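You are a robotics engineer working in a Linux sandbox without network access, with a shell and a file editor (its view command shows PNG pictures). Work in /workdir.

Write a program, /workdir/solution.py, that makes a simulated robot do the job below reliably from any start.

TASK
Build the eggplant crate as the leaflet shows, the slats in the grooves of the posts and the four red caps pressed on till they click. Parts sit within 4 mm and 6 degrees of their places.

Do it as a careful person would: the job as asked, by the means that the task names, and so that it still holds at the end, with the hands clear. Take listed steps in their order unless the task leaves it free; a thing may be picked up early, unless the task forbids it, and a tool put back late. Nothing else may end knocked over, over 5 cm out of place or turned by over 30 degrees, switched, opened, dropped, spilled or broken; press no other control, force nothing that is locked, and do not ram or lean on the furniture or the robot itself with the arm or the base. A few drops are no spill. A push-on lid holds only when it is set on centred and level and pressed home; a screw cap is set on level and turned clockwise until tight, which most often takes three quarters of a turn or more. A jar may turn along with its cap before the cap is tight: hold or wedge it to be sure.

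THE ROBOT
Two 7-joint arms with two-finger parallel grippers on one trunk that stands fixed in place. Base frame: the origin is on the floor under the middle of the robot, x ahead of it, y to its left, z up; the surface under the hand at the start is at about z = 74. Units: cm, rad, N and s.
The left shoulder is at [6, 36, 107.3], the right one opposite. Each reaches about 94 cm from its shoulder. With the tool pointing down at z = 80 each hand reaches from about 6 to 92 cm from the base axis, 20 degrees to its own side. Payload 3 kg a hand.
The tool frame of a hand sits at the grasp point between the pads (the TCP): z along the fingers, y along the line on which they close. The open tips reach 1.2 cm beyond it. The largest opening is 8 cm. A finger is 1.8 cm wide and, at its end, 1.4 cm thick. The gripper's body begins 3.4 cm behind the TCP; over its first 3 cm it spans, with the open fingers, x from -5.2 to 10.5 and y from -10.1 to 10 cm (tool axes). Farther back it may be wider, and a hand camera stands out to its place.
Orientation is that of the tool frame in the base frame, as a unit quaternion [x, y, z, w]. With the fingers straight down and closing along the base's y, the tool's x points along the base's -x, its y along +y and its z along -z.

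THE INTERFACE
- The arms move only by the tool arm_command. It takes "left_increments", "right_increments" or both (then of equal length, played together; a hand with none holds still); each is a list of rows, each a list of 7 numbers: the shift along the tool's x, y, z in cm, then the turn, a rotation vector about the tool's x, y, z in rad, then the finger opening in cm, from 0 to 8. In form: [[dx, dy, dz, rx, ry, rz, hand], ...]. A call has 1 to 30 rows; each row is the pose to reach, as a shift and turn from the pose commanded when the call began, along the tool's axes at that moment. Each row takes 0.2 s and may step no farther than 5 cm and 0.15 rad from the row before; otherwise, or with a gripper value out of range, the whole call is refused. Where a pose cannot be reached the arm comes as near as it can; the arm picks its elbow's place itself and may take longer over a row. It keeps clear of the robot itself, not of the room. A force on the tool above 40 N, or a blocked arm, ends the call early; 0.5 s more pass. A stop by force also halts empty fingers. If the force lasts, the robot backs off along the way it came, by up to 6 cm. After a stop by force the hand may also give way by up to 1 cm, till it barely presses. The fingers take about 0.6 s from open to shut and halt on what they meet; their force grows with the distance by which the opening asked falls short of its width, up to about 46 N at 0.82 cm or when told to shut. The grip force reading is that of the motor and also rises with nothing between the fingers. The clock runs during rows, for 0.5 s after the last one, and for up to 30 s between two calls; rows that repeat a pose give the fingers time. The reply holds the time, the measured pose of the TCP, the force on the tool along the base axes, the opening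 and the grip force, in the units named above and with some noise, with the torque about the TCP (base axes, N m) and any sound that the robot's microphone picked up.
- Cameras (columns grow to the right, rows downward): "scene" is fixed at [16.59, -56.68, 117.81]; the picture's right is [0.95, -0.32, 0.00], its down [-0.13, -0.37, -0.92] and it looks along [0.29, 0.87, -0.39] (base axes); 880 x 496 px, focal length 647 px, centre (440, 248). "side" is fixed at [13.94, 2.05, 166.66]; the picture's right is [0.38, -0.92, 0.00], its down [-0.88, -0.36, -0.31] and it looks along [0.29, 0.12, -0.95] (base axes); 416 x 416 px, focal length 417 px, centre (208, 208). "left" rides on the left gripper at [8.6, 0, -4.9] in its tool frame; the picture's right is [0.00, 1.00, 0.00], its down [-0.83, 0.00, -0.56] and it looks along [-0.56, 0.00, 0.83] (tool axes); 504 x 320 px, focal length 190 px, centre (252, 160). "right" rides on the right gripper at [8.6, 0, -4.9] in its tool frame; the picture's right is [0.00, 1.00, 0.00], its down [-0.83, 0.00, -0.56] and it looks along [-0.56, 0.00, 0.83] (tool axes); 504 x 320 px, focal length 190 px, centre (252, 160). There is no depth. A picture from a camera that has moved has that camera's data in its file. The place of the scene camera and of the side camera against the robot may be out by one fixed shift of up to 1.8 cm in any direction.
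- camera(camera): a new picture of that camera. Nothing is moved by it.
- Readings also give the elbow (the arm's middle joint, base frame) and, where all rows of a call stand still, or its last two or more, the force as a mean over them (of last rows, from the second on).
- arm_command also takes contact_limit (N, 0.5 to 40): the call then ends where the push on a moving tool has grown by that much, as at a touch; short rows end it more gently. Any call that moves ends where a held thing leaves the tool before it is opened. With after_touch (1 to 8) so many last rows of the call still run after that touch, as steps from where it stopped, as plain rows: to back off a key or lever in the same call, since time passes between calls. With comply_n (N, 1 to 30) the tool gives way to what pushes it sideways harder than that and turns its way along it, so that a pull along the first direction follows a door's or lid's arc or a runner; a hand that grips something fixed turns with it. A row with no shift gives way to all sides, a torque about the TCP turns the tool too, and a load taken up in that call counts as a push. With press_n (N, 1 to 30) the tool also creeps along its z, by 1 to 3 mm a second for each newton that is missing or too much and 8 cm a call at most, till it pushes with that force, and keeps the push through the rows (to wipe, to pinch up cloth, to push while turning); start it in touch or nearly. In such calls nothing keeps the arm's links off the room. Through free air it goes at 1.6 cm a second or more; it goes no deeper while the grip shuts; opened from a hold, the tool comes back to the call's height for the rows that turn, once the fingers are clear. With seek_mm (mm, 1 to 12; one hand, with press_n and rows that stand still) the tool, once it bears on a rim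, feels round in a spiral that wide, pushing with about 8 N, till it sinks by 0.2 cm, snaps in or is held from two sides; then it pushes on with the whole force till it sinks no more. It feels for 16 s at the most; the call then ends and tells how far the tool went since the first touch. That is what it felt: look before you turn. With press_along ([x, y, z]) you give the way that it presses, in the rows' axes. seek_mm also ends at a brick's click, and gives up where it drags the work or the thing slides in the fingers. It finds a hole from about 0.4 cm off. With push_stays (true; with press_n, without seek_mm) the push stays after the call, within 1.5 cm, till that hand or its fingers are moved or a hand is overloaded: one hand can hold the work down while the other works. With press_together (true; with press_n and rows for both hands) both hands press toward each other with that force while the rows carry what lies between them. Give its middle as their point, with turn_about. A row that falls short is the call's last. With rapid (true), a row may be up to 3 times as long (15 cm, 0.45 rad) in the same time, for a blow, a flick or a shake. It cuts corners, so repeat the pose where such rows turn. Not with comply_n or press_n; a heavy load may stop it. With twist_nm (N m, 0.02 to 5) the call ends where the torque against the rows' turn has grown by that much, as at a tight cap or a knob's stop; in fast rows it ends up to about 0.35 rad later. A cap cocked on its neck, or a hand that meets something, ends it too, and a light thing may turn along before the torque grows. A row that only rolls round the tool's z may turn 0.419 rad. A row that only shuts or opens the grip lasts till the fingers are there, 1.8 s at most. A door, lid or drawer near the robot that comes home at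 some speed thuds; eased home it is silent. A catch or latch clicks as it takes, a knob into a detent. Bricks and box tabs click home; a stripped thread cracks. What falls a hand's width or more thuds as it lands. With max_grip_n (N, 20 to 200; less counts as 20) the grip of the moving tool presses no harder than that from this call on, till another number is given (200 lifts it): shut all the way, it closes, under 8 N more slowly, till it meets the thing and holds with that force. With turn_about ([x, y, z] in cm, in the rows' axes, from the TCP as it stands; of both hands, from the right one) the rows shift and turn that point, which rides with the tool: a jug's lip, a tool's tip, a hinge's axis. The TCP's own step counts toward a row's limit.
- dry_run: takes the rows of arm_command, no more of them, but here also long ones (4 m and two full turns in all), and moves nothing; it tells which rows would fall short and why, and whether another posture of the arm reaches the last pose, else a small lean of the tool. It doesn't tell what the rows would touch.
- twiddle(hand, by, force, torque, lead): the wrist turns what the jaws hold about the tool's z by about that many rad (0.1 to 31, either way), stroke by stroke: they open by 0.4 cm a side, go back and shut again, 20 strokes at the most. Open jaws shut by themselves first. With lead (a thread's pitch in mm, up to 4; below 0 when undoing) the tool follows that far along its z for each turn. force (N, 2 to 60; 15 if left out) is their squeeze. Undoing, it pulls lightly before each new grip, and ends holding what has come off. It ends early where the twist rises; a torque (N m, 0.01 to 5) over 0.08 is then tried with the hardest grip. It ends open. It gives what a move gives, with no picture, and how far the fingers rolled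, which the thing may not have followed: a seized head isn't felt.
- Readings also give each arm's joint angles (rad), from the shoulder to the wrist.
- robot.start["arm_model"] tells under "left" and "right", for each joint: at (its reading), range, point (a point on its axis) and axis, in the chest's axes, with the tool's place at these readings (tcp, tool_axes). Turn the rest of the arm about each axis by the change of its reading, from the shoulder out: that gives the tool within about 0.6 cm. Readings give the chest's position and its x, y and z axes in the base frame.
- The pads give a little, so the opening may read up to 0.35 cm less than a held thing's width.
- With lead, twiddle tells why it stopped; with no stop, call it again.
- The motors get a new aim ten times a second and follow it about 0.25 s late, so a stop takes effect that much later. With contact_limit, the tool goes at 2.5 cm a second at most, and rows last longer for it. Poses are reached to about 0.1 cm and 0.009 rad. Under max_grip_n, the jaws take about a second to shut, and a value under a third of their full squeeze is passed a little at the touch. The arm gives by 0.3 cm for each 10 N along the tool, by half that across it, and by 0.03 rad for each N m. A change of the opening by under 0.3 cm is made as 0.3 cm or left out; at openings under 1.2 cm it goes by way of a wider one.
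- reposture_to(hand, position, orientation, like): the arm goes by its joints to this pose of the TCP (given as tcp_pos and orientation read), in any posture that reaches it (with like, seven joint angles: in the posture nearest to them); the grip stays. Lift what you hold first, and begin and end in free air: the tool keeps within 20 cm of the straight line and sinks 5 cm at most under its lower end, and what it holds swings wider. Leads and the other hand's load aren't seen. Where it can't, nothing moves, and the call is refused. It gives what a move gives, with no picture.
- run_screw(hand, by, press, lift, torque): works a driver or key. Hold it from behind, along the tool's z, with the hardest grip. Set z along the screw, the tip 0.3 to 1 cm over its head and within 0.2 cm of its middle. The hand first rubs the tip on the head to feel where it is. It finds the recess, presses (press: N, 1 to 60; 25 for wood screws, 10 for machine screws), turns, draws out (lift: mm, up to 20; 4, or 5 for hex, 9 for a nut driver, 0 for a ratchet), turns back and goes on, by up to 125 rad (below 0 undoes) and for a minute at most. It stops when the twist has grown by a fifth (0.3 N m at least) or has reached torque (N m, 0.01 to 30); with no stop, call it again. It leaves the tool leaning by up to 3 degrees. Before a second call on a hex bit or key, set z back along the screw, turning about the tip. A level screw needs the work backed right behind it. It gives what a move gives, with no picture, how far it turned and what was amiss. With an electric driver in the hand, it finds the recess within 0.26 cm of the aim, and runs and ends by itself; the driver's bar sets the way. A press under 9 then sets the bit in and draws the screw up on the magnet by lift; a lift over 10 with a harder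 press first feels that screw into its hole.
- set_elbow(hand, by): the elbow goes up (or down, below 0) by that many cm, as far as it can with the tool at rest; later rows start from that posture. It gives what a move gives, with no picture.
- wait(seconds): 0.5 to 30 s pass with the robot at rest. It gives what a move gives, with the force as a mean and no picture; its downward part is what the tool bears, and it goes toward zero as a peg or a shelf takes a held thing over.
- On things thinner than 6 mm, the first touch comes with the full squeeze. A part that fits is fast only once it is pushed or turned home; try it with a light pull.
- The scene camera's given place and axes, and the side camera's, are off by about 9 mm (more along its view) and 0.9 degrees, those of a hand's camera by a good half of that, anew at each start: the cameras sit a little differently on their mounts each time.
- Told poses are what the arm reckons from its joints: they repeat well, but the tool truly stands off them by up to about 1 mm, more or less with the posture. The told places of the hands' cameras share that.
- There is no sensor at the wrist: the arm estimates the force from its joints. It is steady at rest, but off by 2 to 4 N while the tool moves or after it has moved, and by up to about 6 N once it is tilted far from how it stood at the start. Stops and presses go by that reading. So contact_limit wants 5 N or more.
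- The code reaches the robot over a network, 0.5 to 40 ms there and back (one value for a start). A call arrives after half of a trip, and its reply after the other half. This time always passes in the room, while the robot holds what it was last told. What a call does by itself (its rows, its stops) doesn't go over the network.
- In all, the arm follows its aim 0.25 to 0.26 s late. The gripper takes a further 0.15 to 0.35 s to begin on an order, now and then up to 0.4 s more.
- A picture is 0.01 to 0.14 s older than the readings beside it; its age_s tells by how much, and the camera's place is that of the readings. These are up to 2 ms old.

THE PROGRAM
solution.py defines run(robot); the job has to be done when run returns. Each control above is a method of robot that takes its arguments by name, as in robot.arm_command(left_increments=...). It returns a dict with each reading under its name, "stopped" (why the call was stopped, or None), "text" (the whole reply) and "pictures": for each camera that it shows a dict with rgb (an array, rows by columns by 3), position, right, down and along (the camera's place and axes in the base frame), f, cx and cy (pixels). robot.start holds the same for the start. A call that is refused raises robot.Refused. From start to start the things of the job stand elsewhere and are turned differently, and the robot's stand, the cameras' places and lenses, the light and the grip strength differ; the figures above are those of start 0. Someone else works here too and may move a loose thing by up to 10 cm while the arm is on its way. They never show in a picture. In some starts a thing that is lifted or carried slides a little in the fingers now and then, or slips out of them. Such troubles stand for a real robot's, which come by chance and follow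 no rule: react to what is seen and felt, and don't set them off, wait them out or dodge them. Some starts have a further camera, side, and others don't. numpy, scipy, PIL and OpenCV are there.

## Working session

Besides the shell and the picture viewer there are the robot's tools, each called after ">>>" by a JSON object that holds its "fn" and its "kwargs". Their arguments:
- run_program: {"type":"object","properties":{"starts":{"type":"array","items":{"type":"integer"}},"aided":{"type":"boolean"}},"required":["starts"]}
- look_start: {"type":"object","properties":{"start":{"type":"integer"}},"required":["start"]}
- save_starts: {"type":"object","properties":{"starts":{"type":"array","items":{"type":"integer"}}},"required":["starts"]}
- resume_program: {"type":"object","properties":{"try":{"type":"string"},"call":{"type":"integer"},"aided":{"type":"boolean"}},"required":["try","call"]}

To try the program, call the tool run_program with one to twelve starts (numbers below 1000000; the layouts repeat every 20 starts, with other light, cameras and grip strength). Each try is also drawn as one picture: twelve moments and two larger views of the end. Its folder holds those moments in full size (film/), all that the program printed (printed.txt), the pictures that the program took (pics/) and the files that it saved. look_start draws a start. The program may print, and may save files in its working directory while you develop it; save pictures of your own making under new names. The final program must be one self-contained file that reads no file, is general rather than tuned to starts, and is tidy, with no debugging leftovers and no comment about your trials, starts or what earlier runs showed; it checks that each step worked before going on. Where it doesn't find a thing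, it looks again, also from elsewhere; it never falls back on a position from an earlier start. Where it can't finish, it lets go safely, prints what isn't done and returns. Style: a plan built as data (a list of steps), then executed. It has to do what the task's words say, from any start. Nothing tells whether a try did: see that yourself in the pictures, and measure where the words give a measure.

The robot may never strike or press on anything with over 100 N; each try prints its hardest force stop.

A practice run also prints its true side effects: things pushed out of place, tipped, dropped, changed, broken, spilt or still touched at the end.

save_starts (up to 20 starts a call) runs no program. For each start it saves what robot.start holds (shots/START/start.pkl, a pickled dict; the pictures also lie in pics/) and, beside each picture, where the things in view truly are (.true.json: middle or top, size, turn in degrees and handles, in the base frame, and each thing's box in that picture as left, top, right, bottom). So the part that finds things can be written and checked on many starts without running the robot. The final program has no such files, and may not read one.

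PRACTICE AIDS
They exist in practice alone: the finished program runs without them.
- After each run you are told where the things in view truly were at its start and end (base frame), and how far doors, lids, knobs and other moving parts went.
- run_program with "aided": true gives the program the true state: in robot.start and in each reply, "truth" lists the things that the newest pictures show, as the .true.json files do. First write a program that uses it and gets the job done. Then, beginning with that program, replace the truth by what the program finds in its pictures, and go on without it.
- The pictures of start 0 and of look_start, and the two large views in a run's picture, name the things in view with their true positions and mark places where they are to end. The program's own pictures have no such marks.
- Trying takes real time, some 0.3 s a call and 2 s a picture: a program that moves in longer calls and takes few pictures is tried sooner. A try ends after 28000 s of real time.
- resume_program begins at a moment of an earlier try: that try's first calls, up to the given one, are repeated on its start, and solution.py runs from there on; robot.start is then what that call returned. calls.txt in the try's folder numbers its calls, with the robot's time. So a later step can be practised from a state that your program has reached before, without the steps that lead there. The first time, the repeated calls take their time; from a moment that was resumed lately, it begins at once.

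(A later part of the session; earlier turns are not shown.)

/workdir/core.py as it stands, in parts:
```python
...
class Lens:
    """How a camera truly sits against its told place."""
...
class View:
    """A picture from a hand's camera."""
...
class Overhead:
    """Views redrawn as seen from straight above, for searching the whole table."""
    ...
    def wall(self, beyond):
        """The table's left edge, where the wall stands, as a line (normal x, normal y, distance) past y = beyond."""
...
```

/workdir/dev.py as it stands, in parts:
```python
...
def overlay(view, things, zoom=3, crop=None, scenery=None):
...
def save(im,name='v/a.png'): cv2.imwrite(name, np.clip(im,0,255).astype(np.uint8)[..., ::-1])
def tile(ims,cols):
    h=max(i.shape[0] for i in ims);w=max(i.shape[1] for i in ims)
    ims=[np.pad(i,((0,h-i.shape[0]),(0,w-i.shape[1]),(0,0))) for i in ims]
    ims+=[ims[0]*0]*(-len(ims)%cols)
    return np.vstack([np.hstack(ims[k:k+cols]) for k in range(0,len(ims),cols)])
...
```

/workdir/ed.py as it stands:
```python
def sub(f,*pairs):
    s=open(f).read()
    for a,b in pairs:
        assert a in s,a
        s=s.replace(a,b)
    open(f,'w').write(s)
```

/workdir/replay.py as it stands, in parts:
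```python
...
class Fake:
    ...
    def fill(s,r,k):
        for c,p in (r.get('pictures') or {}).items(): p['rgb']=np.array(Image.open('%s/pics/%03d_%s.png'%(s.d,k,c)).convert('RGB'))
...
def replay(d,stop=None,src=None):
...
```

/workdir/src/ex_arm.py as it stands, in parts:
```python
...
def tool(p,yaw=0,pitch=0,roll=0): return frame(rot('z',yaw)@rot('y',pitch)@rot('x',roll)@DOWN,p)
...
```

```bash
cd /workdir && cat parts/e_job.py
```

```text
# ------------------------------------------------------------------ grips

class Kind:
    """How parts of one kind are gripped and set in."""

    def __init__(self, width, opening, top, bite, depth, offsets=(0,), turns=(0, 180), alike=(0, 180), pitch=10):
        self.width, self.opening = width, opening       # across the fingers, and their opening to take it
        self.top, self.bite = top, bite                 # its top over its origin, and how far the tips go under that
        self.depth = depth                              # how far under its origin the part reaches, plus how deep it goes in
        self.offsets, self.turns, self.pitch = offsets, turns, pitch
        self.alike = alike                              # turns that leave it looking the same

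    def grips(self):
        """Poses of the tool in the part's frame, each with what speaks against it."""
        for offset, yaw, pitch in itertools.product(self.offsets, self.turns, range(-30, 31, 5)):
            tips = 1.2 * np.cos(np.radians(pitch)) + 0.9 * abs(np.sin(np.radians(pitch)))
            yield tool_pose(offset, 0, self.top - self.bite + tips, yaw, pitch), 0.25 * abs(offset) + 0.04 * abs(pitch - self.pitch)


QUARTERS = (0, 90, 180, 270)
KINDS = {
    'post': Kind(2.4, 4.0, POST_HEIGHT, 2.6, TENON, turns=QUARTERS, alike=(0,), pitch=5),
    'long slat': Kind(0.7, 1.9, SLAT_HEIGHT - 0.5, 1.8, 0, offsets=(0, -2, 2, -4, 4, -6, 6)),
    'short slat': Kind(0.7, 1.9, SLAT_HEIGHT - 0.5, 1.8, 0, offsets=(0, -1, 1, -2, 2)),
    'divider': Kind(0.7, 2.0, DIVIDER_HEIGHT, 2.0, 0, offsets=(0, -2, 2)),
    'cap': Kind(3.1, 4.6, CAP_HEIGHT, 1.3, 0, turns=QUARTERS, alike=QUARTERS, pitch=10),
}


def tightness(relief, points):
    """0 with room all round the points, more as it gets tight, infinite without room."""
    gap = relief.wall_gap(points)
    for cost, margin in ((0, 0.875), (1, 0.5), (3, 0.25)):
        if gap > margin and relief.rise(points, margin) < -0.2:
            return cost
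    return np.inf


# ------------------------------------------------------------------ the plan

class Seat:
    """The place of a part on the crate's floor. entry: how far over it the part first meets the crate."""

    def __init__(self, name, kind, pose, entry, posts=(), may_fall=0.0):
        self.name, self.kind, self.pose, self.entry, self.posts, self.may_fall = name, kind, pose, entry, posts, may_fall


def post_seat(a, b):
    yaw = {(-1, -1): 0, (1, -1): 90, (1, 1): 180, (-1, 1): -90}[a, b]
    return Seat(('post', a, b), 'post', upright(a * CORNER[0], b * CORNER[1], DECK, yaw), TENON)


def slat_seat(length, side, ring):
    long, z = length == 'long', ring * SLAT_HEIGHT
    pose = upright(0, side * CORNER[1], DECK + z) if long else upright(side * CORNER[0], 0, DECK + z, 90)
    posts = [('post', end, side) if long else ('post', side, end) for end in SIGNS]
    return Seat((length + ' slat', side, ring), length + ' slat', pose, POST_HEIGHT - z, posts, 3.2 if ring == 0 else 0.0)


def cap_seat(a, b):
    return Seat(('cap', a, b), 'cap', shift(a * CORNER[0], b * CORNER[1], DECK + POST_HEIGHT - CAP_DEPTH), CAP_DEPTH, [('post', a, b)])


DIVIDER_SEAT = Seat(('divider',), 'divider', upright(0, 0, DECK, 90), POST_HEIGHT)
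CORNERS = list(itertools.product(SIGNS, SIGNS))

# The divider stands in the hand's way to the short slats, so the right hand holds it while those are taken.
PLAN = [
    ('survey',),
    *(('fit_part', post_seat(*corner)) for corner in CORNERS),
    ('fit_part', slat_seat('long', -1, 0)),
    ('fit_part', slat_seat('long', 1, 0)),
    ('fit_part', slat_seat('short', -1, 0)),
    ('hold_divider',),
    ('fit_part', slat_seat('short', 1, 0)),
    ('fit_part', slat_seat('short', -1, 1)),
    ('fit_part', slat_seat('short', 1, 1)),
    ('return_divider',),
    ('fit_part', slat_seat('long', -1, 1)),
    ('fit_part', slat_seat('long', 1, 1)),
    ('fit_part', DIVIDER_SEAT),
    *(('fit_part', cap_seat(*corner)) for corner in CORNERS),
    ('clear_hands',),
]


# ------------------------------------------------------------------ the job

IN_RACK = (0.2, 0.2, 0.02, 0.02, 0.01, 0.05)
IN_SOCKET = (0.06, 0.06, 0.01, 0.005, 0.005, 0.04)
IN_HAND = (0.3, 0.1, 0.3, 0.005, 0.1, 0.01)
LYING = (1.0, 1.0, 0.3, 0.15, 0.15, 0.5)
FREE = (0.5, 0.5, 0.5, 0.1, 0.1, 0.1)


class Job:
    def __init__(self, robot):
        self.left, self.right = Arm(robot, 'left'), Arm(robot, 'right')
        self.fixtures = {}          # floor, racks and leaflet by kind
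        self.parts = []
        self.base = {}              # part -> the floor or rack that it stands in
        self.seated = {}            # seat's name -> part
        self.wall = np.array([0, 1.0, 52.0])

    # ---- what is where

    def things(self, without=()):
        return [thing for thing in [*self.fixtures.values(), *self.parts] if thing not in without]

    def relief(self, *without):
        return Relief(self.things((*without, self.left.load, self.right.load)), self.wall)

    def with_contents(self, fixture):
        return [fixture] + [part for part in self.parts if self.base.get(part) is fixture]

    def seat_pose(self, seat):
        """Where the seat is now: slats and caps go by the posts as these truly stand."""
        pose = self.fixtures['floor'].pose @ seat.pose
        posts = [self.seated[name].pose for name in seat.posts if name in self.seated]
        if len(posts) == 1 and seat.kind == 'cap':
            return posts[0] @ shift(z=POST_HEIGHT - CAP_DEPTH)
        if len(posts) == 2:
            a, b = (apply(inv(pose) @ post, (0, 0, POST_HEIGHT)) for post in posts)
            return pose @ upright(*(a + b)[:2] / 2, 0, np.degrees(np.arctan((b - a)[1] / (b - a)[0])))
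        return pose

    def view_of(self, arm, point, distance, yaw, pitch):
        """A picture of the point from about this far and this way round, or None if the hand can't get there."""
        relief, axes = self.relief(), tool_pose(0, 0, 0, yaw, pitch)
        goal = shift(*(point - apply(axes @ MOUNT, (0, 0, distance)))) @ axes
        hand, inward = arm.outline(8), unit(np.array([50, 20 * arm.sign]) - goal[:2, 3])
        for way in range(0, 15, 2):
            pose = shift(*way * inward) @ goal
            pose = raised(pose, max(relief.rise(apply(pose, hand), 2.5) + 2.5, 0))
            if arm.ease(pose) > 0.2 and relief.wall_gap(apply(pose, hand)) > 2.5 and arm.route(pose, relief, 8):
                arm.travel(pose, relief, 8)
                return arm.look()
        return None

    def survey(self):
        self.right.go(tool_pose(40, -40, 108))
        views = []
        for x, pitch in ((44, 20), (60, 15)):
            self.left.go(tool_pose(x, 18, 110, 0, pitch), opening=8)
            views.append(self.left.look())
        self.find_fixtures(views)
        floor = self.fixtures['floor']
        for yaw, pitch in ((0, 0), (70, 25), (-90, 0), (-180, 25), (-135, 0), (-45, 30)):
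            views.append(self.view_of(self.left, floor.pose[:3, 3], 22, yaw, pitch))
        for kind in RACKS:
            views.append(self.view_of(self.left, self.fixtures[kind].pose[:3, 3], 24, -20, 15))
        views = [view for view in views if view]
        fit(views, [Group([floor], STANDING)], self.things(), (8, 8, 6, 4, 3, 2), self.left.lens)
        for kind in RACKS:
            rack = self.fixtures[kind]
            self.best_of(views, self.with_contents(rack), [rack.pose @ shift(y=y) for y in (0, -0.8, 0.8)], STANDING, (6, 4, 3))
        fit(views, [Group([self.fixtures['leaflet']], (2, 2, 0.05, 0.001, 0.02, 0.1))], self.things(), (8, 6, 4, 3))
        for part in self.parts:
            self.refine(views, part)
        self.wall = Overhead(views).wall(self.fixtures['long rack'].pose[1, 3] + 5)
        self.find_caps(views)

    def find_fixtures(self, views):
        overhead = Overhead(views)
        free = np.ones(overhead.grid.shape[:2], bool)
        for kind, look in LOOKS.items():
            allowed = free
            if kind == 'leaflet':
                way = overhead.grid - self.fixtures['floor'].pose[:2, 3]
                allowed = (way[..., 0] > 5) & (way[..., 0] < 35) & (abs(way[..., 1]) < 25)
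            _, pose = overhead.search(look, allowed, 1)[0]
            self.fixtures[kind] = Thing(kind, pose)
            free = free & (np.linalg.norm(overhead.grid - pose[:2, 3], axis=2) > 10)
            for held, place in RACKS.get(kind, []):
                self.parts.append(Thing(held, pose @ place))
                self.base[self.parts[-1]] = self.fixtures[kind]
        self.wall = overhead.wall(self.fixtures['long rack'].pose[1, 3] + 5)

    def best_of(self, views, things, poses, play, reaches=(3, 2)):
        """Fits things as one body, starting with the first at each of the poses; keeps the fit that the views bear out best."""
        group, tried = Group(things, play), []
        for pose in poses:
            group.move_to(pose)
            group.origin = pose
            fit(views, [group], self.things(), reaches)
            tried.append((support(views, things, self.things(), creases=True)[0], group.pivot))
        share, pose = max(tried, key=lambda result: result[0])
        group.move_to(pose)
        return share

    def refine(self, views, part):
        """Measures a part in its rack; a post may face any of four ways."""
        turns = QUARTERS if part.kind == 'post' else (0,)
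        return self.best_of(views, [part], [part.pose @ turn('z', angle) for angle in turns], IN_RACK)

    def find_caps(self, views):
        leaflet = self.fixtures['leaflet']
        for view in views:
            count, _, stats, centres = cv2.connectedComponentsWithStats((colours(view)['red'] > 0.5).astype(np.uint8))
            for area, centre in zip(stats[1:, cv2.CC_STAT_AREA], centres[1:]):
                spot = view.on_level(centre, TABLE + 1.2)
                size = area * (apply(inv(view.pose), spot)[2] / view.focal) ** 2
                caps = [part for part in self.parts if part.kind == 'cap']
                if not 4 < size < 30 or view.covered(spot[None], [leaflet])[0] or any(np.linalg.norm(cap.middle - spot) < 2.6 for cap in caps):
                    continue
                cap = Thing('cap', np.eye(4))
                if self.best_of(views, [cap], [upright(*spot[:2], TABLE + 0.1, yaw) for yaw in (0, 30, 60)], LYING, (8, 6, 4, 3, 2)) > 0.5:
                    if lean_of(cap.pose) < 4:
                        under = self.relief().rise(np.array([[*cap.pose[:2, 3], 0]]), 0)
                        self.best_of(views, [cap], [upright(*cap.pose[:2, 3], under, yaw_of(cap.pose))], STANDING)
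                    self.parts.append(cap)

    # ---- taking and setting parts

    def choose(self, arm, parts, seat=None):
        """The best way to take one of the parts and bring it to the seat: (part, grip, turn of the part on the seat)."""
        options = []
        for part in parts:
            kind, relief = KINDS[part.kind], self.relief(part)
            hand = hand_skin(kind.opening)
            for grip, cost in kind.grips():
                take = part.pose @ grip
                ease = min(arm.ease(take), arm.ease(raised(take, 7)), arm.ease(raised(take, 14)))
                if ease < 0.1 or part.shape.holds(apply(raised(grip, -0.4), BODY_SKIN)).any():
                    continue
                cost += tightness(relief, apply(take, hand)) + 3 * (1 - ease)
                if seat is None:
                    options.append((cost, part, grip, np.eye(4)))
                    continue
                for angle in kind.alike if cost < np.inf else ():
                    put = self.seat_pose(seat) @ turn('z', angle) @ grip
                    ease = min(arm.ease(put), arm.ease(raised(put, seat.entry + 2)))
                    turning = abs(arm.coordinates(put)[3] - arm.coordinates(take)[3])
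                    if ease > 0.1:
                        more = self.fall(relief, put, hand, seat)[1] + 3 * (1 - ease) + turning / 180
                        options.append((cost + more, part, grip, turn('z', angle)))
        best = min(options, key=lambda option: option[0], default=(np.inf,))
        if best[0] == np.inf:
            raise Trouble(f'no {parts[0].kind} can be taken')
        return best[1:]

    @staticmethod
    def fall(relief, put, hand, seat):
        """How far over its seat the hand must let go of a part for want of room, and what speaks against that."""
        options = [(tightness(relief, apply(raised(put, height), hand)) + 2 * height, height)
                   for height in np.arange(0, seat.may_fall + 0.01, 0.4)]
        return min(options)[::-1]

    def track(self, view, fixture):
        things = self.with_contents(fixture)
        fit([view], [Group(things, STANDING)], self.things(), (6, 4, 3, 2))
        if support([view], things, self.things())[0] < 0.5:
            raise Trouble(f'the {fixture.kind} is not where it was')

    def take(self, arm, part, grip):
        kind = KINDS[part.kind]
        arm.travel(raised(part.pose @ grip, kind.bite + 3), self.relief(), kind.opening)
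        view = arm.look()
        if part in self.base:
            self.track(view, self.base[part])
            self.refine([view], part)
        else:
            fit([view], [Group([part], (1, 1, 0.02, 0.005, 0.005, 0.2))], self.things(), (8, 6, 4, 3, 2))
        if support([view], [part], self.things())[0] < 0.5:
            raise Trouble(f'the {part.kind} is not where it was')
        goal = arm.true_to(part.pose @ grip)
        above = raised(goal, kind.bite + 0.5)
        if not arm.move(arm.line(arm.aim, above, 1.0) + [above] + arm.line(above, goal, 0.5), contact_limit=8):
            raise Trouble(f'the fingers met something beside the {part.kind}')
        before = arm.pose
        arm.grip(0)
        if abs(arm.width - kind.width) > 0.35:
            raise Trouble(f'the fingers missed the {part.kind}')
        error = untwist(inv(before) @ part.pose @ grip)
        arm.load, arm.hold = part, twist(error * (1, 0, 1, 0, 1, 0)) @ inv(grip)
        self.base.pop(part, None)
        arm.go(raised(arm.aim, 2.5), 0.6)

    def measure_load(self, arm, view):
        fit([view], [Group([arm.load], IN_HAND, view.tool)], self.things(), (6, 4, 3, 2))
        arm.hold = inv(view.tool) @ arm.load.pose

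    def set_in(self, arm, seat, twirl):
        part, kind, floor = arm.load, KINDS[arm.load.kind], self.fixtures['floor']

        def put():
            return self.seat_pose(seat) @ twirl @ inv(arm.hold)

        arm.travel(raised(put(), seat.entry + 1.2), self.relief())
        view = arm.look()
        self.track(view, floor)
        fit([view], [Group([self.seated[name]], IN_SOCKET) for name in seat.posts], self.things(), (2, 2))
        self.measure_load(arm, view)
        height, _ = self.fall(self.relief(), put(), hand_skin(kind.opening), seat)
        arm.go(arm.true_to(raised(put(), seat.entry + 0.3)), 0.5)
        goal = arm.true_to(raised(put(), height))
        mouth = raised(goal, seat.entry - height - 0.6)
        arm.move(arm.line(arm.aim, raised(mouth, 0.85)) + arm.line(raised(mouth, 0.85), mouth, 0.15) + arm.line(mouth, goal, 0.5), contact_limit=7)
        if part.kind == 'cap':
            arm.move([arm.aim] * 10, press_n=25)
        arm.load = None
        arm.grip(kind.opening)
        arm.go(raised(arm.aim, kind.bite + 4), 1.5)
        part.pose = self.seat_pose(seat) @ twirl
        view = arm.look()
        self.track(view, floor)
        fit([view], [Group([part], FREE)], self.things(), (6, 4, 3, 2))
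        self.base[part], self.seated[seat.name] = floor, part

    # ---- the steps

    def fit_part(self, seat):
        parts = [part for part in self.parts if part.kind == seat.kind and part not in self.seated.values()]
        part, grip, twirl = self.choose(self.left, parts, seat)
        self.take(self.left, part, grip)
        self.set_in(self.left, seat, twirl)

    def hold_divider(self):
        divider, rack = next(part for part in self.parts if part.kind == 'divider'), self.fixtures['short rack']
        self.left.travel(tool_pose(42, 34, 104), self.relief())
        views = [self.view_of(self.right, rack.pose[:3, 3], 24, yaw, pitch) for yaw, pitch in ((0, 0), (90, 20), (160, 20), (-40, 20))]
        fit([view for view in views if view], [Group(self.with_contents(rack), (0.05, 0.05, 0.02, 0.001, 0.001, 0.005))],
            self.things(), (10, 8, 6, 4, 3, 2), self.right.lens)
        _, grip, _ = self.choose(self.right, [divider])
        self.slot = inv(rack.pose) @ divider.pose
        self.take(self.right, divider, grip)
        self.right.travel(shift(45 - self.right.aim[0, 3], -42 - self.right.aim[1, 3], 12) @ self.right.aim, self.relief())

    def return_divider(self):
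        arm, rack = self.right, self.fixtures['short rack']
        divider = arm.load
        self.left.travel(tool_pose(42, 34, 104), self.relief())
        arm.travel(raised(rack.pose @ self.slot @ inv(arm.hold), 2.6), self.relief())
        view = arm.look()
        self.track(view, rack)
        self.measure_load(arm, view)
        arm.go(arm.true_to(raised(rack.pose @ self.slot @ inv(arm.hold), 1.7)), 0.5)
        arm.go(arm.true_to(rack.pose @ self.slot @ inv(arm.hold)), 0.25, contact_limit=7)
        arm.load, self.base[divider] = None, rack
        arm.grip(2.0)
        arm.go(raised(arm.aim, 6), 1.5)
        arm.travel(tool_pose(40, -40, 108), self.relief())

    def clear_hands(self):
        self.left.travel(tool_pose(42, 25, 106), self.relief(), 8)


def run(robot):
    job = Job(robot)
    for name, *arguments in PLAN:
        getattr(job, name)(*arguments)
```

```bash
cd /workdir && cat hooks.py replay.py dev.py build.py lg.sh ed.py mont.py; ls runs/010_start9 runs/010_start9/pics | head -60; head -30 runs/010_start9/calls.txt
```

```text
# ---- development hooks
import pickle, time, traceback, io, zlib
LOG=open('log.txt','w')
def say(*a):
    print(*a,file=LOG,flush=True)
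def P(T): 
    a=Rotation.from_matrix(T[:3,:3]).as_euler('ZYX',degrees=True)
    return '(%.2f %.2f %.2f|%.1f %.1f %.1f)'%(*T[:3,3],*a)
def D(T):
    d=untwist(T);return '[%.2f %.2f %.2f|%.1f %.1f %.1f]'%(*d[:3],*np.degrees(d[3:]))
class Recorder:
    def __init__(s,robot): s.robot=robot;s.start=robot.start;s.tape=[];s.Refused=getattr(robot,'Refused',Exception)
    def __getattr__(s,name):
        def call(**kw):
            r=getattr(s.robot,name)(**kw);s.tape.append((name,kw,r));return r
        return call
REC=[None]
_move=Arm.move
def move(self,poses,opening=None,**kw):
    ok=_move(self,poses,opening,**kw);r=self.reply;s=self.side
    extra=[l for l in r['text'].split('\n') if not l.startswith(('left_','right_','chest','clock','left joints','right joints','hardest','stops so','truth'))]
    say('  #%d %s'%(len(REC[0].tape),s[0]),np.round(self.coordinates(self.pose),2).tolist(),'err',np.round(self.pose[:3,3]-poses[-1][:3,3],2).tolist(),'w',self.width,'F',r.get(s+'_mean force',r[s+'_ft_force']),'ey %.0f'%r[s+'_elbow'][1],kw or '',' | '.join(extra)[:400])
    return ok
Arm.move=move
_fit=fit
def fit(views,groups,scenery,reaches=(4,3,2,2),lens=None):
    _fit(views,groups,scenery,reaches,lens)
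    if QUIET[0]: return
    for g in groups:
        say('     fit #%d'%len(REC[0].tape),g.things[0].kind,len(g.things),'v%d'%len(views),P(g.things[0].pose),'d',D(inv(g.origin)@g.pivot),'sup %.2f %.0f'%support(views,g.things,scenery),'lens '+D(lens.error) if lens else '')
QUIET=[False]
_best=Job.best_of
def best_of(self,views,thing,poses,*a,**k):
    QUIET[0]=True;r=_best(self,views,thing,poses,*a,**k);QUIET[0]=False
    say('     best',thing[0].kind,P(thing[0].pose),'d',D(inv(poses[0])@thing[0].pose),'%.2f'%r);return r
Job.best_of=best_of
_choose=Job.choose
def choose(self,arm,parts,*a,**k):
    t=time.time();r=_choose(self,arm,parts,*a,**k)
    say('   choose',r[0].kind,P(r[0].pose),'grip',P(frame(r[1][:3,:3]@DOWN,r[1][:3,3])),'%.1fs'%(time.time()-t));return r
Job.choose=choose
def wrap_step(name):
    f=getattr(Job,name)
    def g(self,*a,**k):
        say('==',name,*[getattr(x,'name',getattr(x,'kind','')) for x in a],'#%d'%len(REC[0].tape),'t %.0f'%(time.time()-T0));JOB[0]=self
        try: return f(self,*a,**k)
        except Trouble as e: say('!! Trouble in',name,e);raise
    setattr(Job,name,g)
JOB=[None];T0=time.time()
for n in {s[0] for s in PLAN}: wrap_step(n)
_run=run
def run(robot):
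    REC[0]=rec=Recorder(robot)
    try: _run(rec)
    except Exception as e:
        say(traceback.format_exc());print('FAILED',repr(e)[:200])
    finally:
        if type(robot).__name__!='Fake':
            def lean(r): return {**r,'pictures':{c:{k:v for k,v in p.items() if k!='rgb'} for c,p in r['pictures'].items()}} if isinstance(r,dict) and r.get('pictures') else r
            with open('tape.pkl','wb') as f: pickle.dump((lean(robot.start),[(n,k,lean(r)) for n,k,r in rec.tape]),f)
        print('time %.0f'%(time.time()-T0))
import pickle,sys,os,types,numpy as np
from PIL import Image
class End(Exception): pass
class Fake:
    offline=True
    def __init__(s,d,stop=None):
        s.start,s.tape=pickle.load(open(d+'/tape.pkl','rb'));s.k=0;s.stop=stop or len(s.tape);s.d=d;s.fill(s.start,0)
    def fill(s,r,k):
        for c,p in (r.get('pictures') or {}).items(): p['rgb']=np.array(Image.open('%s/pics/%03d_%s.png'%(s.d,k,c)).convert('RGB'))
    class Refused(Exception): pass
    def __getattr__(s,name):
        def call(**kw):
            if s.k>=s.stop: raise End('end of tape')
            n,k,r=s.tape[s.k]
            if n!=name: raise End('diverged at %d: %s vs %s'%(s.k,n,name))
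            s.k+=1;s.fill(r,s.k);return r
        return call
def replay(d,stop=None,src=None):
    m=types.ModuleType('sol');sys.modules['sol']=m
    exec(compile(open(src or d+'/solution.py').read(),'sol','exec'),m.__dict__)
    m.VIEWS={};f=Fake(d,stop);look=m.Arm.look
    def l(self):
        v=look(self);m.VIEWS[f.k]=v;j=m.JOB[0];v.state=[(t,t.pose.copy()) for t in j.things()];return v
    m.Arm.look=l;m.run(f);m.tape=f.tape
    return m,m.JOB[0]
from core import *
import pickle,glob,time
def overlay(view, things, zoom=3, crop=None, scenery=None):
    im = cv2.resize(view.rgb, None, fx=zoom, fy=zoom, interpolation=cv2.INTER_CUBIC).clip(0, 255).astype(np.uint8)
    for t in things:
        e=Edges(view,t,scenery or things)
        for p, oo in zip(e.pixels, e.outline):
            u = ((p + 0.5) * zoom - 0.5) * 16
            cv2.circle(im, (int(u[0]), int(u[1])), 10, (255, 0, 255) if oo else (0, 255, 255), -1, cv2.LINE_AA, 4)
    if crop is not None:
        x0,y0,x1,y1=[int(c*zoom) for c in crop]; im=im[max(y0,0):y1,max(x0,0):x1]
    return im
def save(im,name='v/a.png'): cv2.imwrite(name, np.clip(im,0,255).astype(np.uint8)[..., ::-1])
def tile(ims,cols):
    h=max(i.shape[0] for i in ims);w=max(i.shape[1] for i in ims)
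    ims=[np.pad(i,((0,h-i.shape[0]),(0,w-i.shape[1]),(0,0))) for i in ims]
    ims+=[ims[0]*0]*(-len(ims)%cols)
    return np.vstack([np.hstack(ims[k:k+cols]) for k in range(0,len(ims),cols)])
def edge_report(views,things,scenery,minn=15,key=None):
    acc={}
    for v in views:
      for t in things:
        m=Edges(v,t,scenery).search(3)
        if len(m.index)<3: continue
        M=inv(v.pose)@t.pose;p=t.shape.points[m.index];q=apply(M,p);n=m.normals
        b=(v.focal/q[:,2:]*np.c_[n,-(n*q[:,:2]).sum(1)/q[:,2]])@M[:3,:3]
        for e in np.unique(t.shape.edge[m.index]):
            s=t.shape.edge[m.index]==e
            A=acc.setdefault((t.kind,e),[t.shape,[],[],[]]);A[1].append(b[s]);A[2].append(m.offset[s]);A[3].append(m.weight[s])
    for (kind,e),(sh,b,r,w) in acc.items():
        b,r,w=np.vstack(b),np.concatenate(r),np.concatenate(w)
        if w.sum()<minn: continue
        x=np.zeros(3)
        for c in (2,1,0.6,0.6,0.6):
            ww=w/(1+((r-b@x)/c)**2)**2
            H=b.T@(b*ww[:,None]);x=np.linalg.solve(H+np.eye(3)*30,b.T@(ww*r))
        sd=np.sqrt(np.diag(np.linalg.inv(H+np.eye(3)*30)))
        P=sh.points[sh.edge==e];mid=P.mean(0);ax=np.argmax(abs(sh.tangents[sh.edge==e][0]))
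        if key and not key(mid,ax,x): continue
        print(kind,' '.join('%s=%.2f%+.2f%s'%('xyz'[a],mid[a],x[a],'?' if sd[a]>0.03 else '') if a!=ax else '(%.1f)'%mid[a] for a in range(3)),'n',int(w.sum()))

import json
from PIL import Image
def load_view(d,k,lens,opening=8,side='left'):
    p=json.load(open('%s/pics/%03d_%s.json'%(d,k,side)));p['rgb']=np.array(Image.open('%s/pics/%03d_%s.png'%(d,k,side)).convert('RGB'))
    return View(p,lens,opening)
import sys,glob
src=''.join(open(f).read() for f in sorted(glob.glob('parts/[a-y]_*.py')))
open('core.py','w').write(src)
for extra in sys.argv[1:]: src+='\n\n'+open(extra).read()
open('solution.py','w').write(src)
#!/bin/bash
# lg.sh RUN from-pattern n
sed 's/\], /] /; s/, /,/g' runs/$1*/log.txt | sed -n "/$2/,\$p" | head -${3:-40} | cut -c1-${4:-190}
def sub(f,*pairs):
    s=open(f).read()
    for a,b in pairs:
        assert a in s,a
        s=s.replace(a,b)
    open(f,'w').write(s)
import sys,glob
from PIL import Image, ImageDraw
def mont(files,out,cols=3,scale=1.0):
    ims=[Image.open(f).convert('RGB') for f in files]
    ims=[i.resize((int(i.width*scale),int(i.height*scale)),Image.LANCZOS) for i in ims]
    w=max(i.width for i in ims);h=max(i.height for i in ims)
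    W=Image.new('RGB',(w*cols,h*((len(ims)+cols-1)//cols)))
    for k,(i,f) in enumerate(zip(ims,files)):
        ImageDraw.Draw(i).text((3,3),f.split('/')[-1],fill='yellow')
        W.paste(i,((k%cols)*w,(k//cols)*h))
    W.save(out)
if __name__=='__main__':
    mont(sys.argv[4:],sys.argv[1],int(sys.argv[2]),float(sys.argv[3]))
runs/010_start9:
calls.txt
film
film.png
log.txt
pics
printed.txt
solution.py
tape.pkl

runs/010_start9/pics:
000_left.json
000_left.png
000_right.json
000_right.png
000_scene.json
000_scene.png
000_side.json
000_side.png
004_left.json
004_left.png
006_left.json
006_left.png
009_left.json
009_left.png
011_left.json
011_left.png
015_left.json
015_left.png
017_left.json
017_left.png
020_left.json
020_left.png
022_left.json
022_left.png
025_left.json
025_left.png
027_left.json
027_left.png
030_left.json
030_left.png
037_left.json
037_left.png
043_left.json
043_left.png
045_left.json
045_left.png
052_left.json
052_left.png
058_left.json
058_left.png
060_left.json
060_left.png
067_left.json
067_left.png
073_left.json
073_left.png
075_left.json
075_left.png
083_left.json
1 3.4 s arm_command
2 5.5 s arm_command
3 5.5 s camera
4 7.2 s arm_command
5 7.2 s camera
6 20.8 s arm_command
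7 20.8 s camera
8 24.4 s arm_command
9 24.4 s camera
10 29.0 s arm_command
11 30.9 s arm_command
12 30.9 s camera
13 33.6 s arm_command
14 33.6 s camera
15 37.8 s arm_command
16 37.8 s camera
17 40.7 s arm_command
18 40.7 s camera
19 44.4 s arm_command
20 44.4 s camera
21 47.0 s arm_command
22 47.0 s camera
23 61.9 s arm_command
24 61.9 s camera
25 65.7 s arm_command
26 67.8 s arm_command
27 69.7 s arm_command
28 73.4 s arm_command
29 73.4 s camera
30 74.9 s arm_command
```

```bash
cd /workdir && python - <<'E'
from ed import sub
sub('replay.py',
("s.d=d;s.fill(s.start,0)","s.d=d;s.files=sorted(f for f in glob.glob(d+'/pics/*.png') if not os.path.basename(f).startswith('000_'));s.files.sort(key=lambda f:int(os.path.basename(f).split('_')[0]));s.fill(s.start,0)"),
("p['rgb']=np.array(Image.open('%s/pics/%03d_%s.png'%(s.d,k,c)).convert('RGB'))","p['rgb']=np.array(Image.open(s.files.pop(0) if k else '%s/pics/000_%s.png'%(s.d,c)).convert('RGB'))"),
("import pickle,","import glob,pickle,"))
E
ls runs/010_start9/pics/*.png | wc -l; grep -c camera runs/010_start9/calls.txt; ./lg.sh 010 "fit_part ('long slat', -1, 0)" 75 200
```

```text
53
49
```

```bash
cd /workdir && nproc && free -g | head -2 && ls shots | head -30 && sed 's/, /,/g' runs/010_start9/log.txt | grep -n "==" | cut -c1-100
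```

```text
2
               total        used        free      shared  buff/cache   available
Mem:               3           0           3           0           0           3
0
1
10
11
12
13
14
15
16
17
18
19
2
3
4
5
6
7
8
9
1:== survey #0 t 0
39:== fit_part ('post',-1,-1) #22 t 49
56:== fit_part ('post',-1,1) #34 t 76
73:== fit_part ('post',1,-1) #46 t 98
90:== fit_part ('post',1,1) #58 t 121
107:== fit_part ('long slat',-1,0) #71 t 148
126:== fit_part ('long slat',1,0) #86 t 174
145:== fit_part ('short slat',-1,0) #100 t 211
164:== hold_divider #113 t 245
179:== fit_part ('short slat',1,0) #129 t 270
198:== fit_part ('short slat',-1,1) #142 t 317
217:== fit_part ('short slat',1,1) #154 t 356
236:== return_divider #166 t 392
246:== fit_part ('long slat',-1,1) #174 t 410
265:== fit_part ('long slat',1,1) #187 t 441
```

```bash
cd /workdir && sed 's/\], /] /; s/, /,/g' runs/010_start9/log.txt | sed -n '107,145p;246,290p' | cut -c1-230
```

```text
== fit_part ('long slat',-1,0) #71 t 148
   choose long slat (60.68 52.28 74.79|-173.2 0.1 -0.0) grip (4.00 0.00 3.44|180.0 10.0 0.0) 3.1s
  #73 l [56.7,51.79,83.02,6.67,10.24,-0.09] err [-0.0,-0.02,-0.01] w 1.89 F [-0.49,-0.29,1.4] ey 42  
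     fit #74 long rack 5 v1 (60.83 50.59 74.01|-173.2 -0.0 -0.0) d [0.11 0.05 0.02|0.0 -0.0 -0.0] sup 0.72 1654 
     best long slat (60.45 52.21 74.81|-173.2 0.0 -0.0) d [0.13 -0.00 0.00|-0.0 -0.0 -0.0] 0.91
  #75 l [56.49,51.78,78.22,6.83,10.1,0.37] err [-0.06,-0.01,-0.02] w 1.89 F [-1.06,1.82,0.87] ey 43 {'contact_limit': 8} 
  #76 l [56.57,51.77,78.25,6.81,9.64,0.23] err [0.02,-0.02,0.01] w 0.69 F [-1.0,1.19,0.72] ey 43  
  #77 l [56.49,51.77,80.75,6.81,9.64,0.23] err [-0.06,-0.02,0.01] w 0.0 F [-1.97,-0.09,0.1] ey 42  stopped in row 7 (left hand): the held thing left the tool; the commanded pose is now the measured one
  #79 l [63.83,29.77,90.1,-97.67,10.39,-0.21] err [-0.03,-0.02,0.0] w 0.0 F [-2.27,0.45,1.85] ey 36  
     fit #80 floor 5 v1 (69.50 25.00 74.00|-97.8 0.1 -0.0) d [-0.04 -0.00 0.01|-0.0 -0.0 0.1] sup 0.91 2042 
     fit #80 post 1 v1 (64.59 35.22 75.86|-98.7 -0.1 -0.0) d [0.01 0.00 0.00|-0.0 0.0 -0.4] sup 0.94 229 
     fit #80 post 1 v1 (62.05 16.42 75.87|-7.7 0.0 -0.5) d [0.00 0.00 0.00|0.0 0.0 -0.0] sup 0.00 0 
     fit #80 long slat 1 v1 (63.22 25.82 86.65|82.4 -0.6 0.1) d [-0.04 -0.02 0.00|0.0 0.3 -0.1] sup 0.40 276 
  #81 l [63.99,29.86,89.17,-97.67,9.91,-0.18] err [0.01,-0.02,-0.04] w 0.0 F [-2.85,0.3,2.03] ey 36  
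  #83 l [63.89,29.88,79.27,-98.1,9.95,0.43] err [0.01,-0.0,0.01] w 0.0 F [-1.05,-0.26,2.02] ey 37 {'contact_limit': 7} 
  #84 l [63.89,29.88,79.28,-98.1,9.95,0.43] err [0.01,-0.0,0.02] w 1.89 F [-1.04,-0.24,2.09] ey 37  
  #85 l [63.89,29.88,85.04,-98.1,9.95,0.43] err [0.01,-0.0,-0.02] w 1.89 F [-1.56,0.6,-0.82] ey 37  
     fit #86 floor 5 v1 (69.48 25.04 73.99|-97.7 0.1 -0.1) d [-0.03 -0.02 -0.01|-0.0 -0.0 0.0] sup 0.87 2018 
     fit #86 long slat 1 v1 (63.33 25.87 75.72|82.0 -1.1 0.2) d [-0.01 -0.01 -0.08|0.1 -1.1 -0.3] sup 0.42 272 
== fit_part ('long slat',1,0) #86 t 174
   choose long slat (61.03 48.89 74.81|-173.3 -0.1 -0.5) grip (0.00 0.00 3.44|180.0 10.0 0.0) 1.8s
  #87 l [61.03,48.87,83.06,6.94,10.1,0.38] err [-0.01,0.01,0.01] w 1.89 F [-1.44,-0.88,1.12] ey 41  
     fit #88 long rack 4 v1 (60.71 50.61 74.02|-173.1 -0.0 -0.0) d [0.11 -0.03 0.01|-0.0 -0.0 0.1] sup 0.69 1955 
     best long slat (60.90 48.91 74.82|-173.2 -0.1 -0.5) d [0.02 -0.00 -0.00|-0.0 -0.1 -0.0] 0.83
  #89 l [60.98,48.87,78.25,6.94,10.1,0.38] err [-0.02,-0.0,0.03] w 1.89 F [0.36,0.02,0.27] ey 41 {'contact_limit': 8} 
  #90 l [60.98,48.87,78.25,6.94,10.1,0.38] err [-0.02,-0.0,0.03] w 0.69 F [0.18,-0.06,0.04] ey 41  
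  #91 l [61.01,48.87,80.74,6.94,10.1,0.38] err [0.01,-0.0,0.02] w 0.63 F [-0.07,1.22,-1.51] ey 41  
  #93 l [75.55,24.1,90.12,-97.48,9.84,0.09] err [-0.03,-0.02,0.01] w 0.63 F [0.1,-0.29,0.43] ey 35  
     fit #94 floor 6 v1 (69.49 25.04 74.00|-97.7 0.0 -0.1) d [-0.01 0.01 0.01|-0.0 -0.0 0.0] sup 0.80 2333 
     fit #94 post 1 v1 (76.88 33.62 75.82|172.0 -0.0 -0.0) d [0.01 0.00 0.00|0.0 0.0 -0.2] sup 0.91 213 
     fit #94 post 1 v1 (74.37 14.79 75.80|82.5 -0.0 -0.1) d [-0.00 -0.01 0.00|0.0 -0.0 -0.2] sup 0.97 42 
     fit #94 long slat 1 v1 (75.58 24.53 86.60|82.5 -4.6 -0.2) d [0.07 0.02 0.11|-0.0 4.6 0.0] sup 0.68 567 
  #95 l [75.65,24.07,89.33,-97.88,5.44,-0.13] err [-0.01,0.0,0.02] w 0.63 F [0.56,-1.7,2.26] ey 36  
  #97 l [75.57,24.06,80.1,-97.88,5.44,-0.13] err [-0.01,0.0,-0.0] w 0.63 F [-0.59,-1.5,2.45] ey 35 {'contact_limit': 7} 
  #98 l [75.57,24.06,80.1,-97.88,5.44,-0.13] err [-0.01,0.0,-0.0] w 1.92 F [-0.82,-1.64,2.72] ey 35  
  #99 l [75.55,24.07,85.98,-97.88,5.44,-0.13] err [-0.03,0.01,0.08] w 1.92 F [0.66,-0.47,1.09] ey 36  
     fit #100 floor 6 v1 (69.51 25.05 74.01|-97.7 0.0 -0.1) d [-0.01 0.01 0.01|-0.0 0.0 -0.1] sup 0.78 2667 
     fit #100 long slat 1 v1 (75.63 24.12 75.69|82.3 -0.6 0.3) d [-0.08 -0.04 -0.10|0.2 -0.5 -0.1] sup 0.92 460 
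== fit_part ('short slat',-1,0) #100 t 211
== fit_part ('long slat',-1,1) #174 t 410
   choose long slat (61.31 45.57 74.82|-173.2 -0.0 -1.0) grip (4.00 0.00 3.37|180.0 5.0 0.0) 0.6s
  #175 l [57.35,45.04,82.98,7.06,5.09,1.23] err [0.0,0.0,-0.02] w 1.89 F [-1.66,-1.36,1.25] ey 40  
     fit #176 long rack 3 v1 (60.57 50.58 74.02|-173.2 -0.0 -0.0) d [0.15 0.01 -0.00|0.0 -0.0 -0.1] sup 0.78 1499 
     best long slat (61.13 45.51 74.82|-173.3 -0.1 -0.6) d [0.03 0.03 0.00|0.4 -0.0 -0.1] 0.90
  #177 l [57.21,44.99,78.2,6.46,5.25,0.64] err [-0.02,-0.01,0.0] w 1.89 F [-2.04,-0.6,2.68] ey 41 {'contact_limit': 8} 
  #178 l [57.23,44.97,78.21,6.56,4.92,0.28] err [0.0,-0.03,0.01] w 0.63 F [-1.59,-0.14,1.77] ey 41  
  #179 l [57.17,44.98,80.74,6.56,5.04,0.29] err [-0.06,-0.02,0.04] w 0.63 F [-0.75,-0.94,-0.02] ey 41  
  #181 l [63.87,29.73,90.13,-97.87,5.29,0.04] err [0.01,-0.02,0.02] w 0.63 F [-1.54,-2.58,2.31] ey 38  
     fit #182 floor 11 v1 (69.50 25.00 74.02|-97.7 0.1 -0.1) d [-0.02 -0.01 0.01|-0.0 -0.0 -0.1] sup 0.82 2681 
     fit #182 post 1 v1 (64.58 35.23 75.90|-98.1 -0.1 -0.2) d [0.00 0.00 0.00|0.0 -0.0 -0.2] sup 0.96 236 
     fit #182 post 1 v1 (62.05 16.42 75.90|-7.4 -0.0 -0.3) d [0.00 0.00 -0.00|-0.0 0.0 -0.0] sup 0.92 44 
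     fit #182 long slat 1 v1 (63.25 25.72 86.67|82.0 -0.0 -0.0) d [-0.07 0.02 0.05|0.0 -0.2 0.1] sup 0.91 319 
  #183 l [63.85,29.87,89.24,-97.39,5.36,-0.02] err [-0.08,-0.03,-0.05] w 0.63 F [-0.78,-1.2,2.25] ey 38  
  #184 l [63.92,29.84,83.68,-97.88,5.36,-0.04] err [-0.02,-0.04,-0.03] w 0.63 F [-0.67,1.06,3.37] ey 38 {'contact_limit': 7} 
  #185 l [63.92,29.84,83.68,-97.88,5.36,-0.04] err [-0.02,-0.04,-0.03] w 1.92 F [-0.82,1.12,3.52] ey 38  
  #186 l [63.84,29.89,89.54,-97.88,5.36,-0.04] err [-0.1,0.01,0.03] w 1.92 F [-2.25,0.58,0.35] ey 38  
     fit #187 floor 11 v1 (69.53 25.00 74.03|-97.7 0.1 -0.1) d [-0.01 0.03 0.00|0.0 -0.0 0.0] sup 0.81 2769 
     fit #187 long slat 1 v1 (63.36 25.86 80.17|81.9 -0.7 0.4) d [0.00 -0.04 -0.06|0.3 -0.6 -0.3] sup 0.63 335 
== fit_part ('long slat',1,1) #187 t 441
!! Trouble in fit_part no long slat can be taken
Traceback (most recent call last):
  File "solution.py",line 1126,in run
    try: _run(rec)
         ~~~~^^^^^
  File "solution.py",line 1070,in run
    getattr(job,name)(*arguments)
    ~~~~~~~~~~~~~~~~~~^^^^^^^^^^^^
  File "solution.py",line 1118,in g
    try: return f(self,*a,**k)
                ~^^^^^^^^^^^^^
  File "solution.py",line 1033,in fit_part
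    part,grip,twirl = self.choose(self.left,parts,seat)
                        ~~~~~~~~~~~^^^^^^^^^^^^^^^^^^^^^^^^
  File "solution.py",line 1111,in choose
    t=time.time();r=_choose(self,arm,parts,*a,**k)
                    ~~~~~~~^^^^^^^^^^^^^^^^^^^^^^^
  File "solution.py",line 958,in choose
    raise Trouble(f'no {parts[0].kind} can be taken')
<run_path>.Trouble: no long slat can be taken
```

View /workdir/runs/010_start9/film.png

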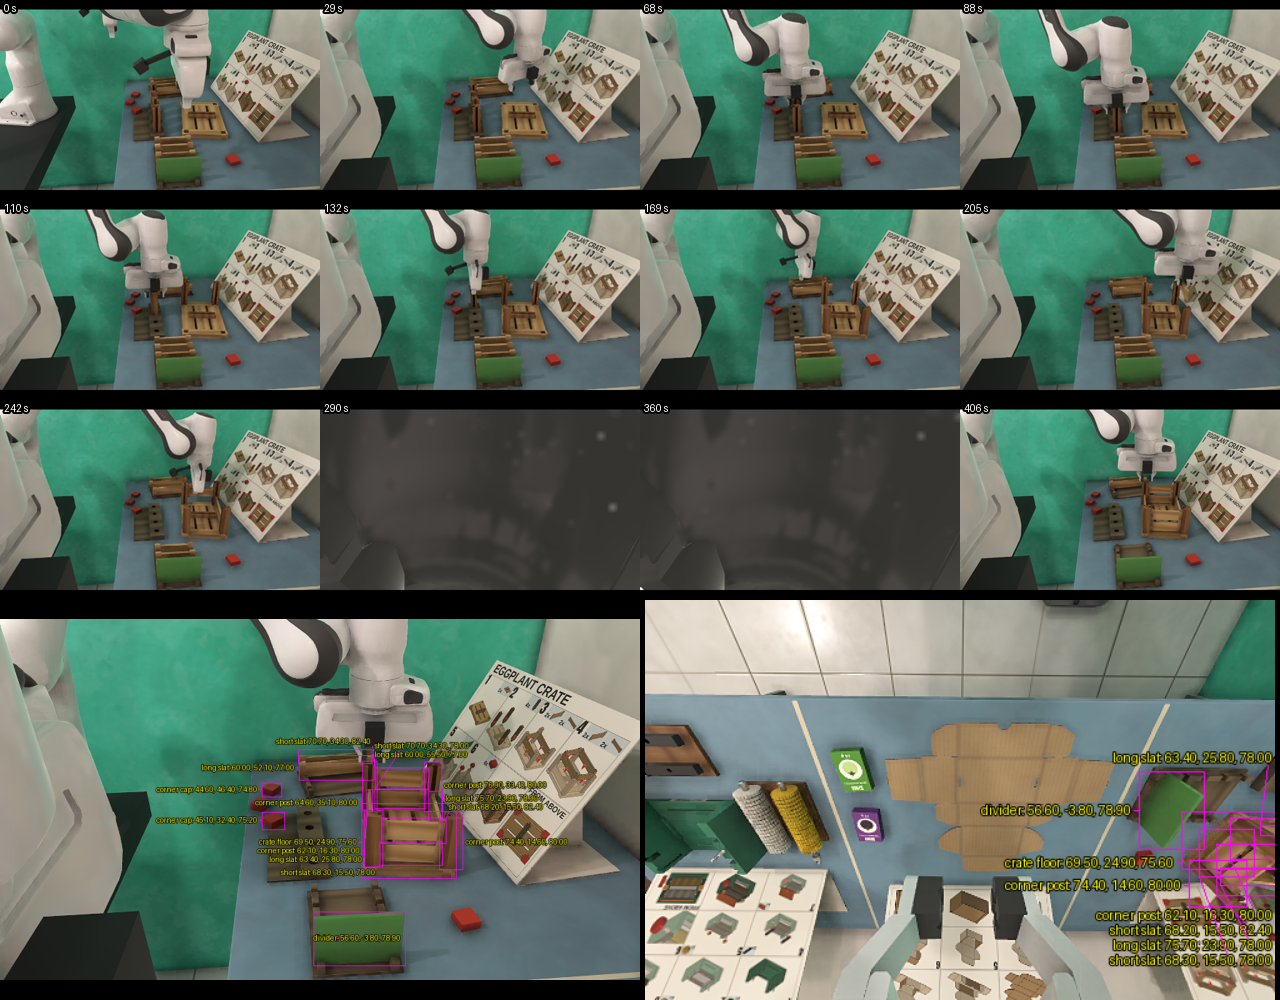

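```bash
cd /workdir && ls shots/0 shots/0/pics && python - <<'E'
import json
t=json.load(open('shots/9/pics/000_scene.true.json'));print(json.dumps(t)[:900])
E
cat > t14.py <<'E'
from dev import *
import json
ims=[]
for s in range(20):
    st=pickle.load(open(f'shots/{s}/start.pkl','rb'))
    T={}
    for f in glob.glob(f'shots/{s}/pics/*.true.json'):
        j=json.load(open(f))
        for t in (j if isinstance(j,list) else j['things']):
            T[(t['name'],tuple(t.get('centre',t.get('middle',t.get('top')))))]=t
    v=View(st['pictures']['left'],Lens(),8)
    L=np.array([k[1] for k in T if k[0]=='long slat'])
    w=Overhead([v]).wall(L[:,1].max()+1 if len(L) else 40)
    fl=[T[k] for k in T if k[0]=='crate floor'][0]
    print(s,'wall',w.round(2),'long',L[:,:2].round(0).tolist(),'gap',(w[2]-L[:,:2]@w[:2]).min().round(1),'floor',[k[1] for k in T if k[0]=='crate floor'],fl.get('yaw',fl.get('turn')))
E
python t14.py
```

```text
shots/0:
pics
start.pkl

shots/0/pics:
000_left.json
000_left.png
000_left.true.json
000_right.json
000_right.png
000_right.true.json
000_scene.json
000_scene.png
000_scene.true.json
000_side.json
000_side.png
000_side.true.json
{"time_s": 0.0, "things": [{"name": "crate floor", "centre": [69.6, 24.8, 75.6], "size": [21.8, 15.2, 3.2], "yaw": -97.0, "tilt": 0, "foot_top_z": [74.0, 77.2], "box": [497, 254, 628, 357]}, {"name": "corner post", "centre": [52.1, 33.5, 80.1], "size": [2.4, 2.4, 11.2], "yaw": -90.0, "tilt": 0, "foot_top_z": [74.5, 85.6], "box": [413, 202, 431, 271]}, {"name": "corner post", "centre": [52.2, 28.1, 80.1], "size": [2.4, 2.4, 11.2], "yaw": 0.0, "tilt": 0, "foot_top_z": [74.5, 85.6], "box": [415, 220, 434, 292]}, {"name": "corner post", "centre": [52.2, 22.7, 80.1], "size": [2.4, 2.4, 11.2], "yaw": -90.0, "tilt": 0, "foot_top_z":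 [74.5, 85.6], "box": [417, 239, 438, 314]}, {"name": "corner post", "centre": [52.3, 17.3, 80.1], "size": [2.4, 2.4, 11.2], "yaw": -180.0, "tilt": 0, "foot_top_z": [74.5, 85.6], "box": [419, 260, 442, 340]}, {"name": "long slat", "centre": [60.0, 55.5, 77.0], "size"
0 wall [-0.    1.   53.49] long [[46.0, 44.0], [45.0, 40.0], [44.0, 37.0], [43.0, 34.0]] gap 9.9 floor [(54.3, 16.8, 75.6)] -86.0
1 wall [-0.    1.   53.04] long [[48.0, 45.0], [48.0, 42.0], [49.0, 39.0], [50.0, 35.0]] gap 7.7 floor [(51.1, 14.4, 75.6)] -89.0
2 wall [-0.    1.   57.69] long [[54.0, 51.0], [54.0, 48.0], [53.0, 44.0], [53.0, 41.0]] gap 6.8 floor [(56.0, 22.1, 75.6)] -88.0
3 wall [-2.000e-02  1.000e+00  5.684e+01] long [[49.0, 51.0], [51.0, 48.0], [52.0, 44.0], [53.0, 41.0]] gap 7.1 floor [(58.2, 21.5, 75.6)] -87.0
4 wall [-0.    1.   52.64] long [[54.0, 42.0], [53.0, 38.0], [52.0, 35.0], [51.0, 32.0]] gap 10.9 floor [(51.0, 14.3, 75.6)] -92.0
5 wall [1.000e-02 1.000e+00 5.872e+01] long [[51.0, 50.0], [52.0, 47.0], [52.0, 43.0], [52.0, 40.0]] gap 8.2 floor [(53.1, 20.0, 75.6)] -88.0
6 wall [-0.    1.   52.74] long [[51.0, 45.0], [50.0, 42.0], [50.0, 38.0], [49.0, 35.0]] gap 7.8 floor [(53.4, 14.6, 75.6)] -84.0
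7 wall [-1.000e-02  1.000e+00  5.276e+01] long [[44.0, 42.0], [44.0, 39.0], [44.0, 35.0], [44.0, 32.0]] gap 11.0 floor [(52.2, 19.3, 75.6)] 178.0
8 wall [-1.000e-02  1.000e+00  5.319e+01] long [[66.0, 41.0], [66.0, 38.0], [66.0, 35.0], [66.0, 31.0]] gap 12.8 floor [(72.6, 14.5, 75.6)] -88.0
9 wall [3.0e-02 1.0e+00 6.5e+01] long [[60.0, 56.0], [60.0, 52.0], [61.0, 49.0], [61.0, 45.0]] gap 7.7 floor [(69.6, 24.8, 75.6)] -97.0
10 wall [-0.    1.   53.77] long [[47.0, 47.0], [47.0, 43.0], [48.0, 40.0], [48.0, 36.0]] gap 7.2 floor [(49.2, 14.4, 75.6)] -86.0
11 wall [-0.    1.   58.22] long [[65.0, 48.0], [66.0, 45.0], [67.0, 42.0], [68.0, 39.0]] gap 9.9 floor [(68.2, 20.1, 75.6)] -98.0
12 wall [-2.000e-02  1.000e+00  5.255e+01] long [[46.0, 45.0], [45.0, 42.0], [44.0, 39.0], [42.0, 36.0]] gap 8.3 floor [(51.0, 17.0, 75.6)] -89.0
13 wall [-0.   1.  63.8] long [[60.0, 52.0], [60.0, 48.0], [60.0, 45.0], [60.0, 42.0]] gap 12.0 floor [(65.4, 25.3, 75.6)] -91.0
14 wall [-0.    1.   51.98] long [[58.0, 41.0], [58.0, 38.0], [58.0, 34.0], [58.0, 31.0]] gap 10.7 floor [(63.6, 16.4, 75.6)] -87.0
15 wall [-0.    1.   63.96] long [[56.0, 52.0], [56.0, 48.0], [56.0, 45.0], [56.0, 41.0]] gap 12.5 floor [(62.0, 24.8, 75.6)] -86.0
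16 wall [-0.    1.   58.21] long [[64.0, 51.0], [66.0, 47.0], [66.0, 44.0], [67.0, 41.0]] gap 7.5 floor [(63.3, 18.9, 75.6)] -89.0
17 wall [-0.    1.   53.29] long [[56.0, 44.0], [56.0, 41.0], [56.0, 38.0], [56.0, 34.0]] gap 9.0 floor [(58.9, 15.5, 75.6)] -92.0
18 wall [-1.000e-02  1.000e+00  5.852e+01] long [[60.0, 51.0], [60.0, 47.0], [60.0, 44.0], [59.0, 41.0]] gap 8.4 floor [(66.0, 19.1, 75.6)] -94.0
19 wall [-0.    1.   54.39] long [[53.0, 42.0], [53.0, 38.0], [53.0, 35.0], [52.0, 32.0]] gap 12.5 floor [(59.5, 15.0, 75.6)] -88.0
```

```bash
cd /workdir && cat > t15.py <<'E'
from replay import *
import dev,cv2
m,j=replay('runs/010_start9',95)
v=m.VIEWS[94]
part=j.left.load
part.pose=v.tool@j.left.hold
a=dev.overlay(v,[],3,(150,40,350,320))
dev.Edges=m.Edges
b=dev.overlay(v,[part],3,(150,40,350,320))
dev.save(dev.tile([a,b],2))
E
time python t15.py 2>&1 | tail -3
```

```text
FAILED End('end of tape')
time 39
real	0m40.461s
user	0m41.181s
sys	0m0.851s
```

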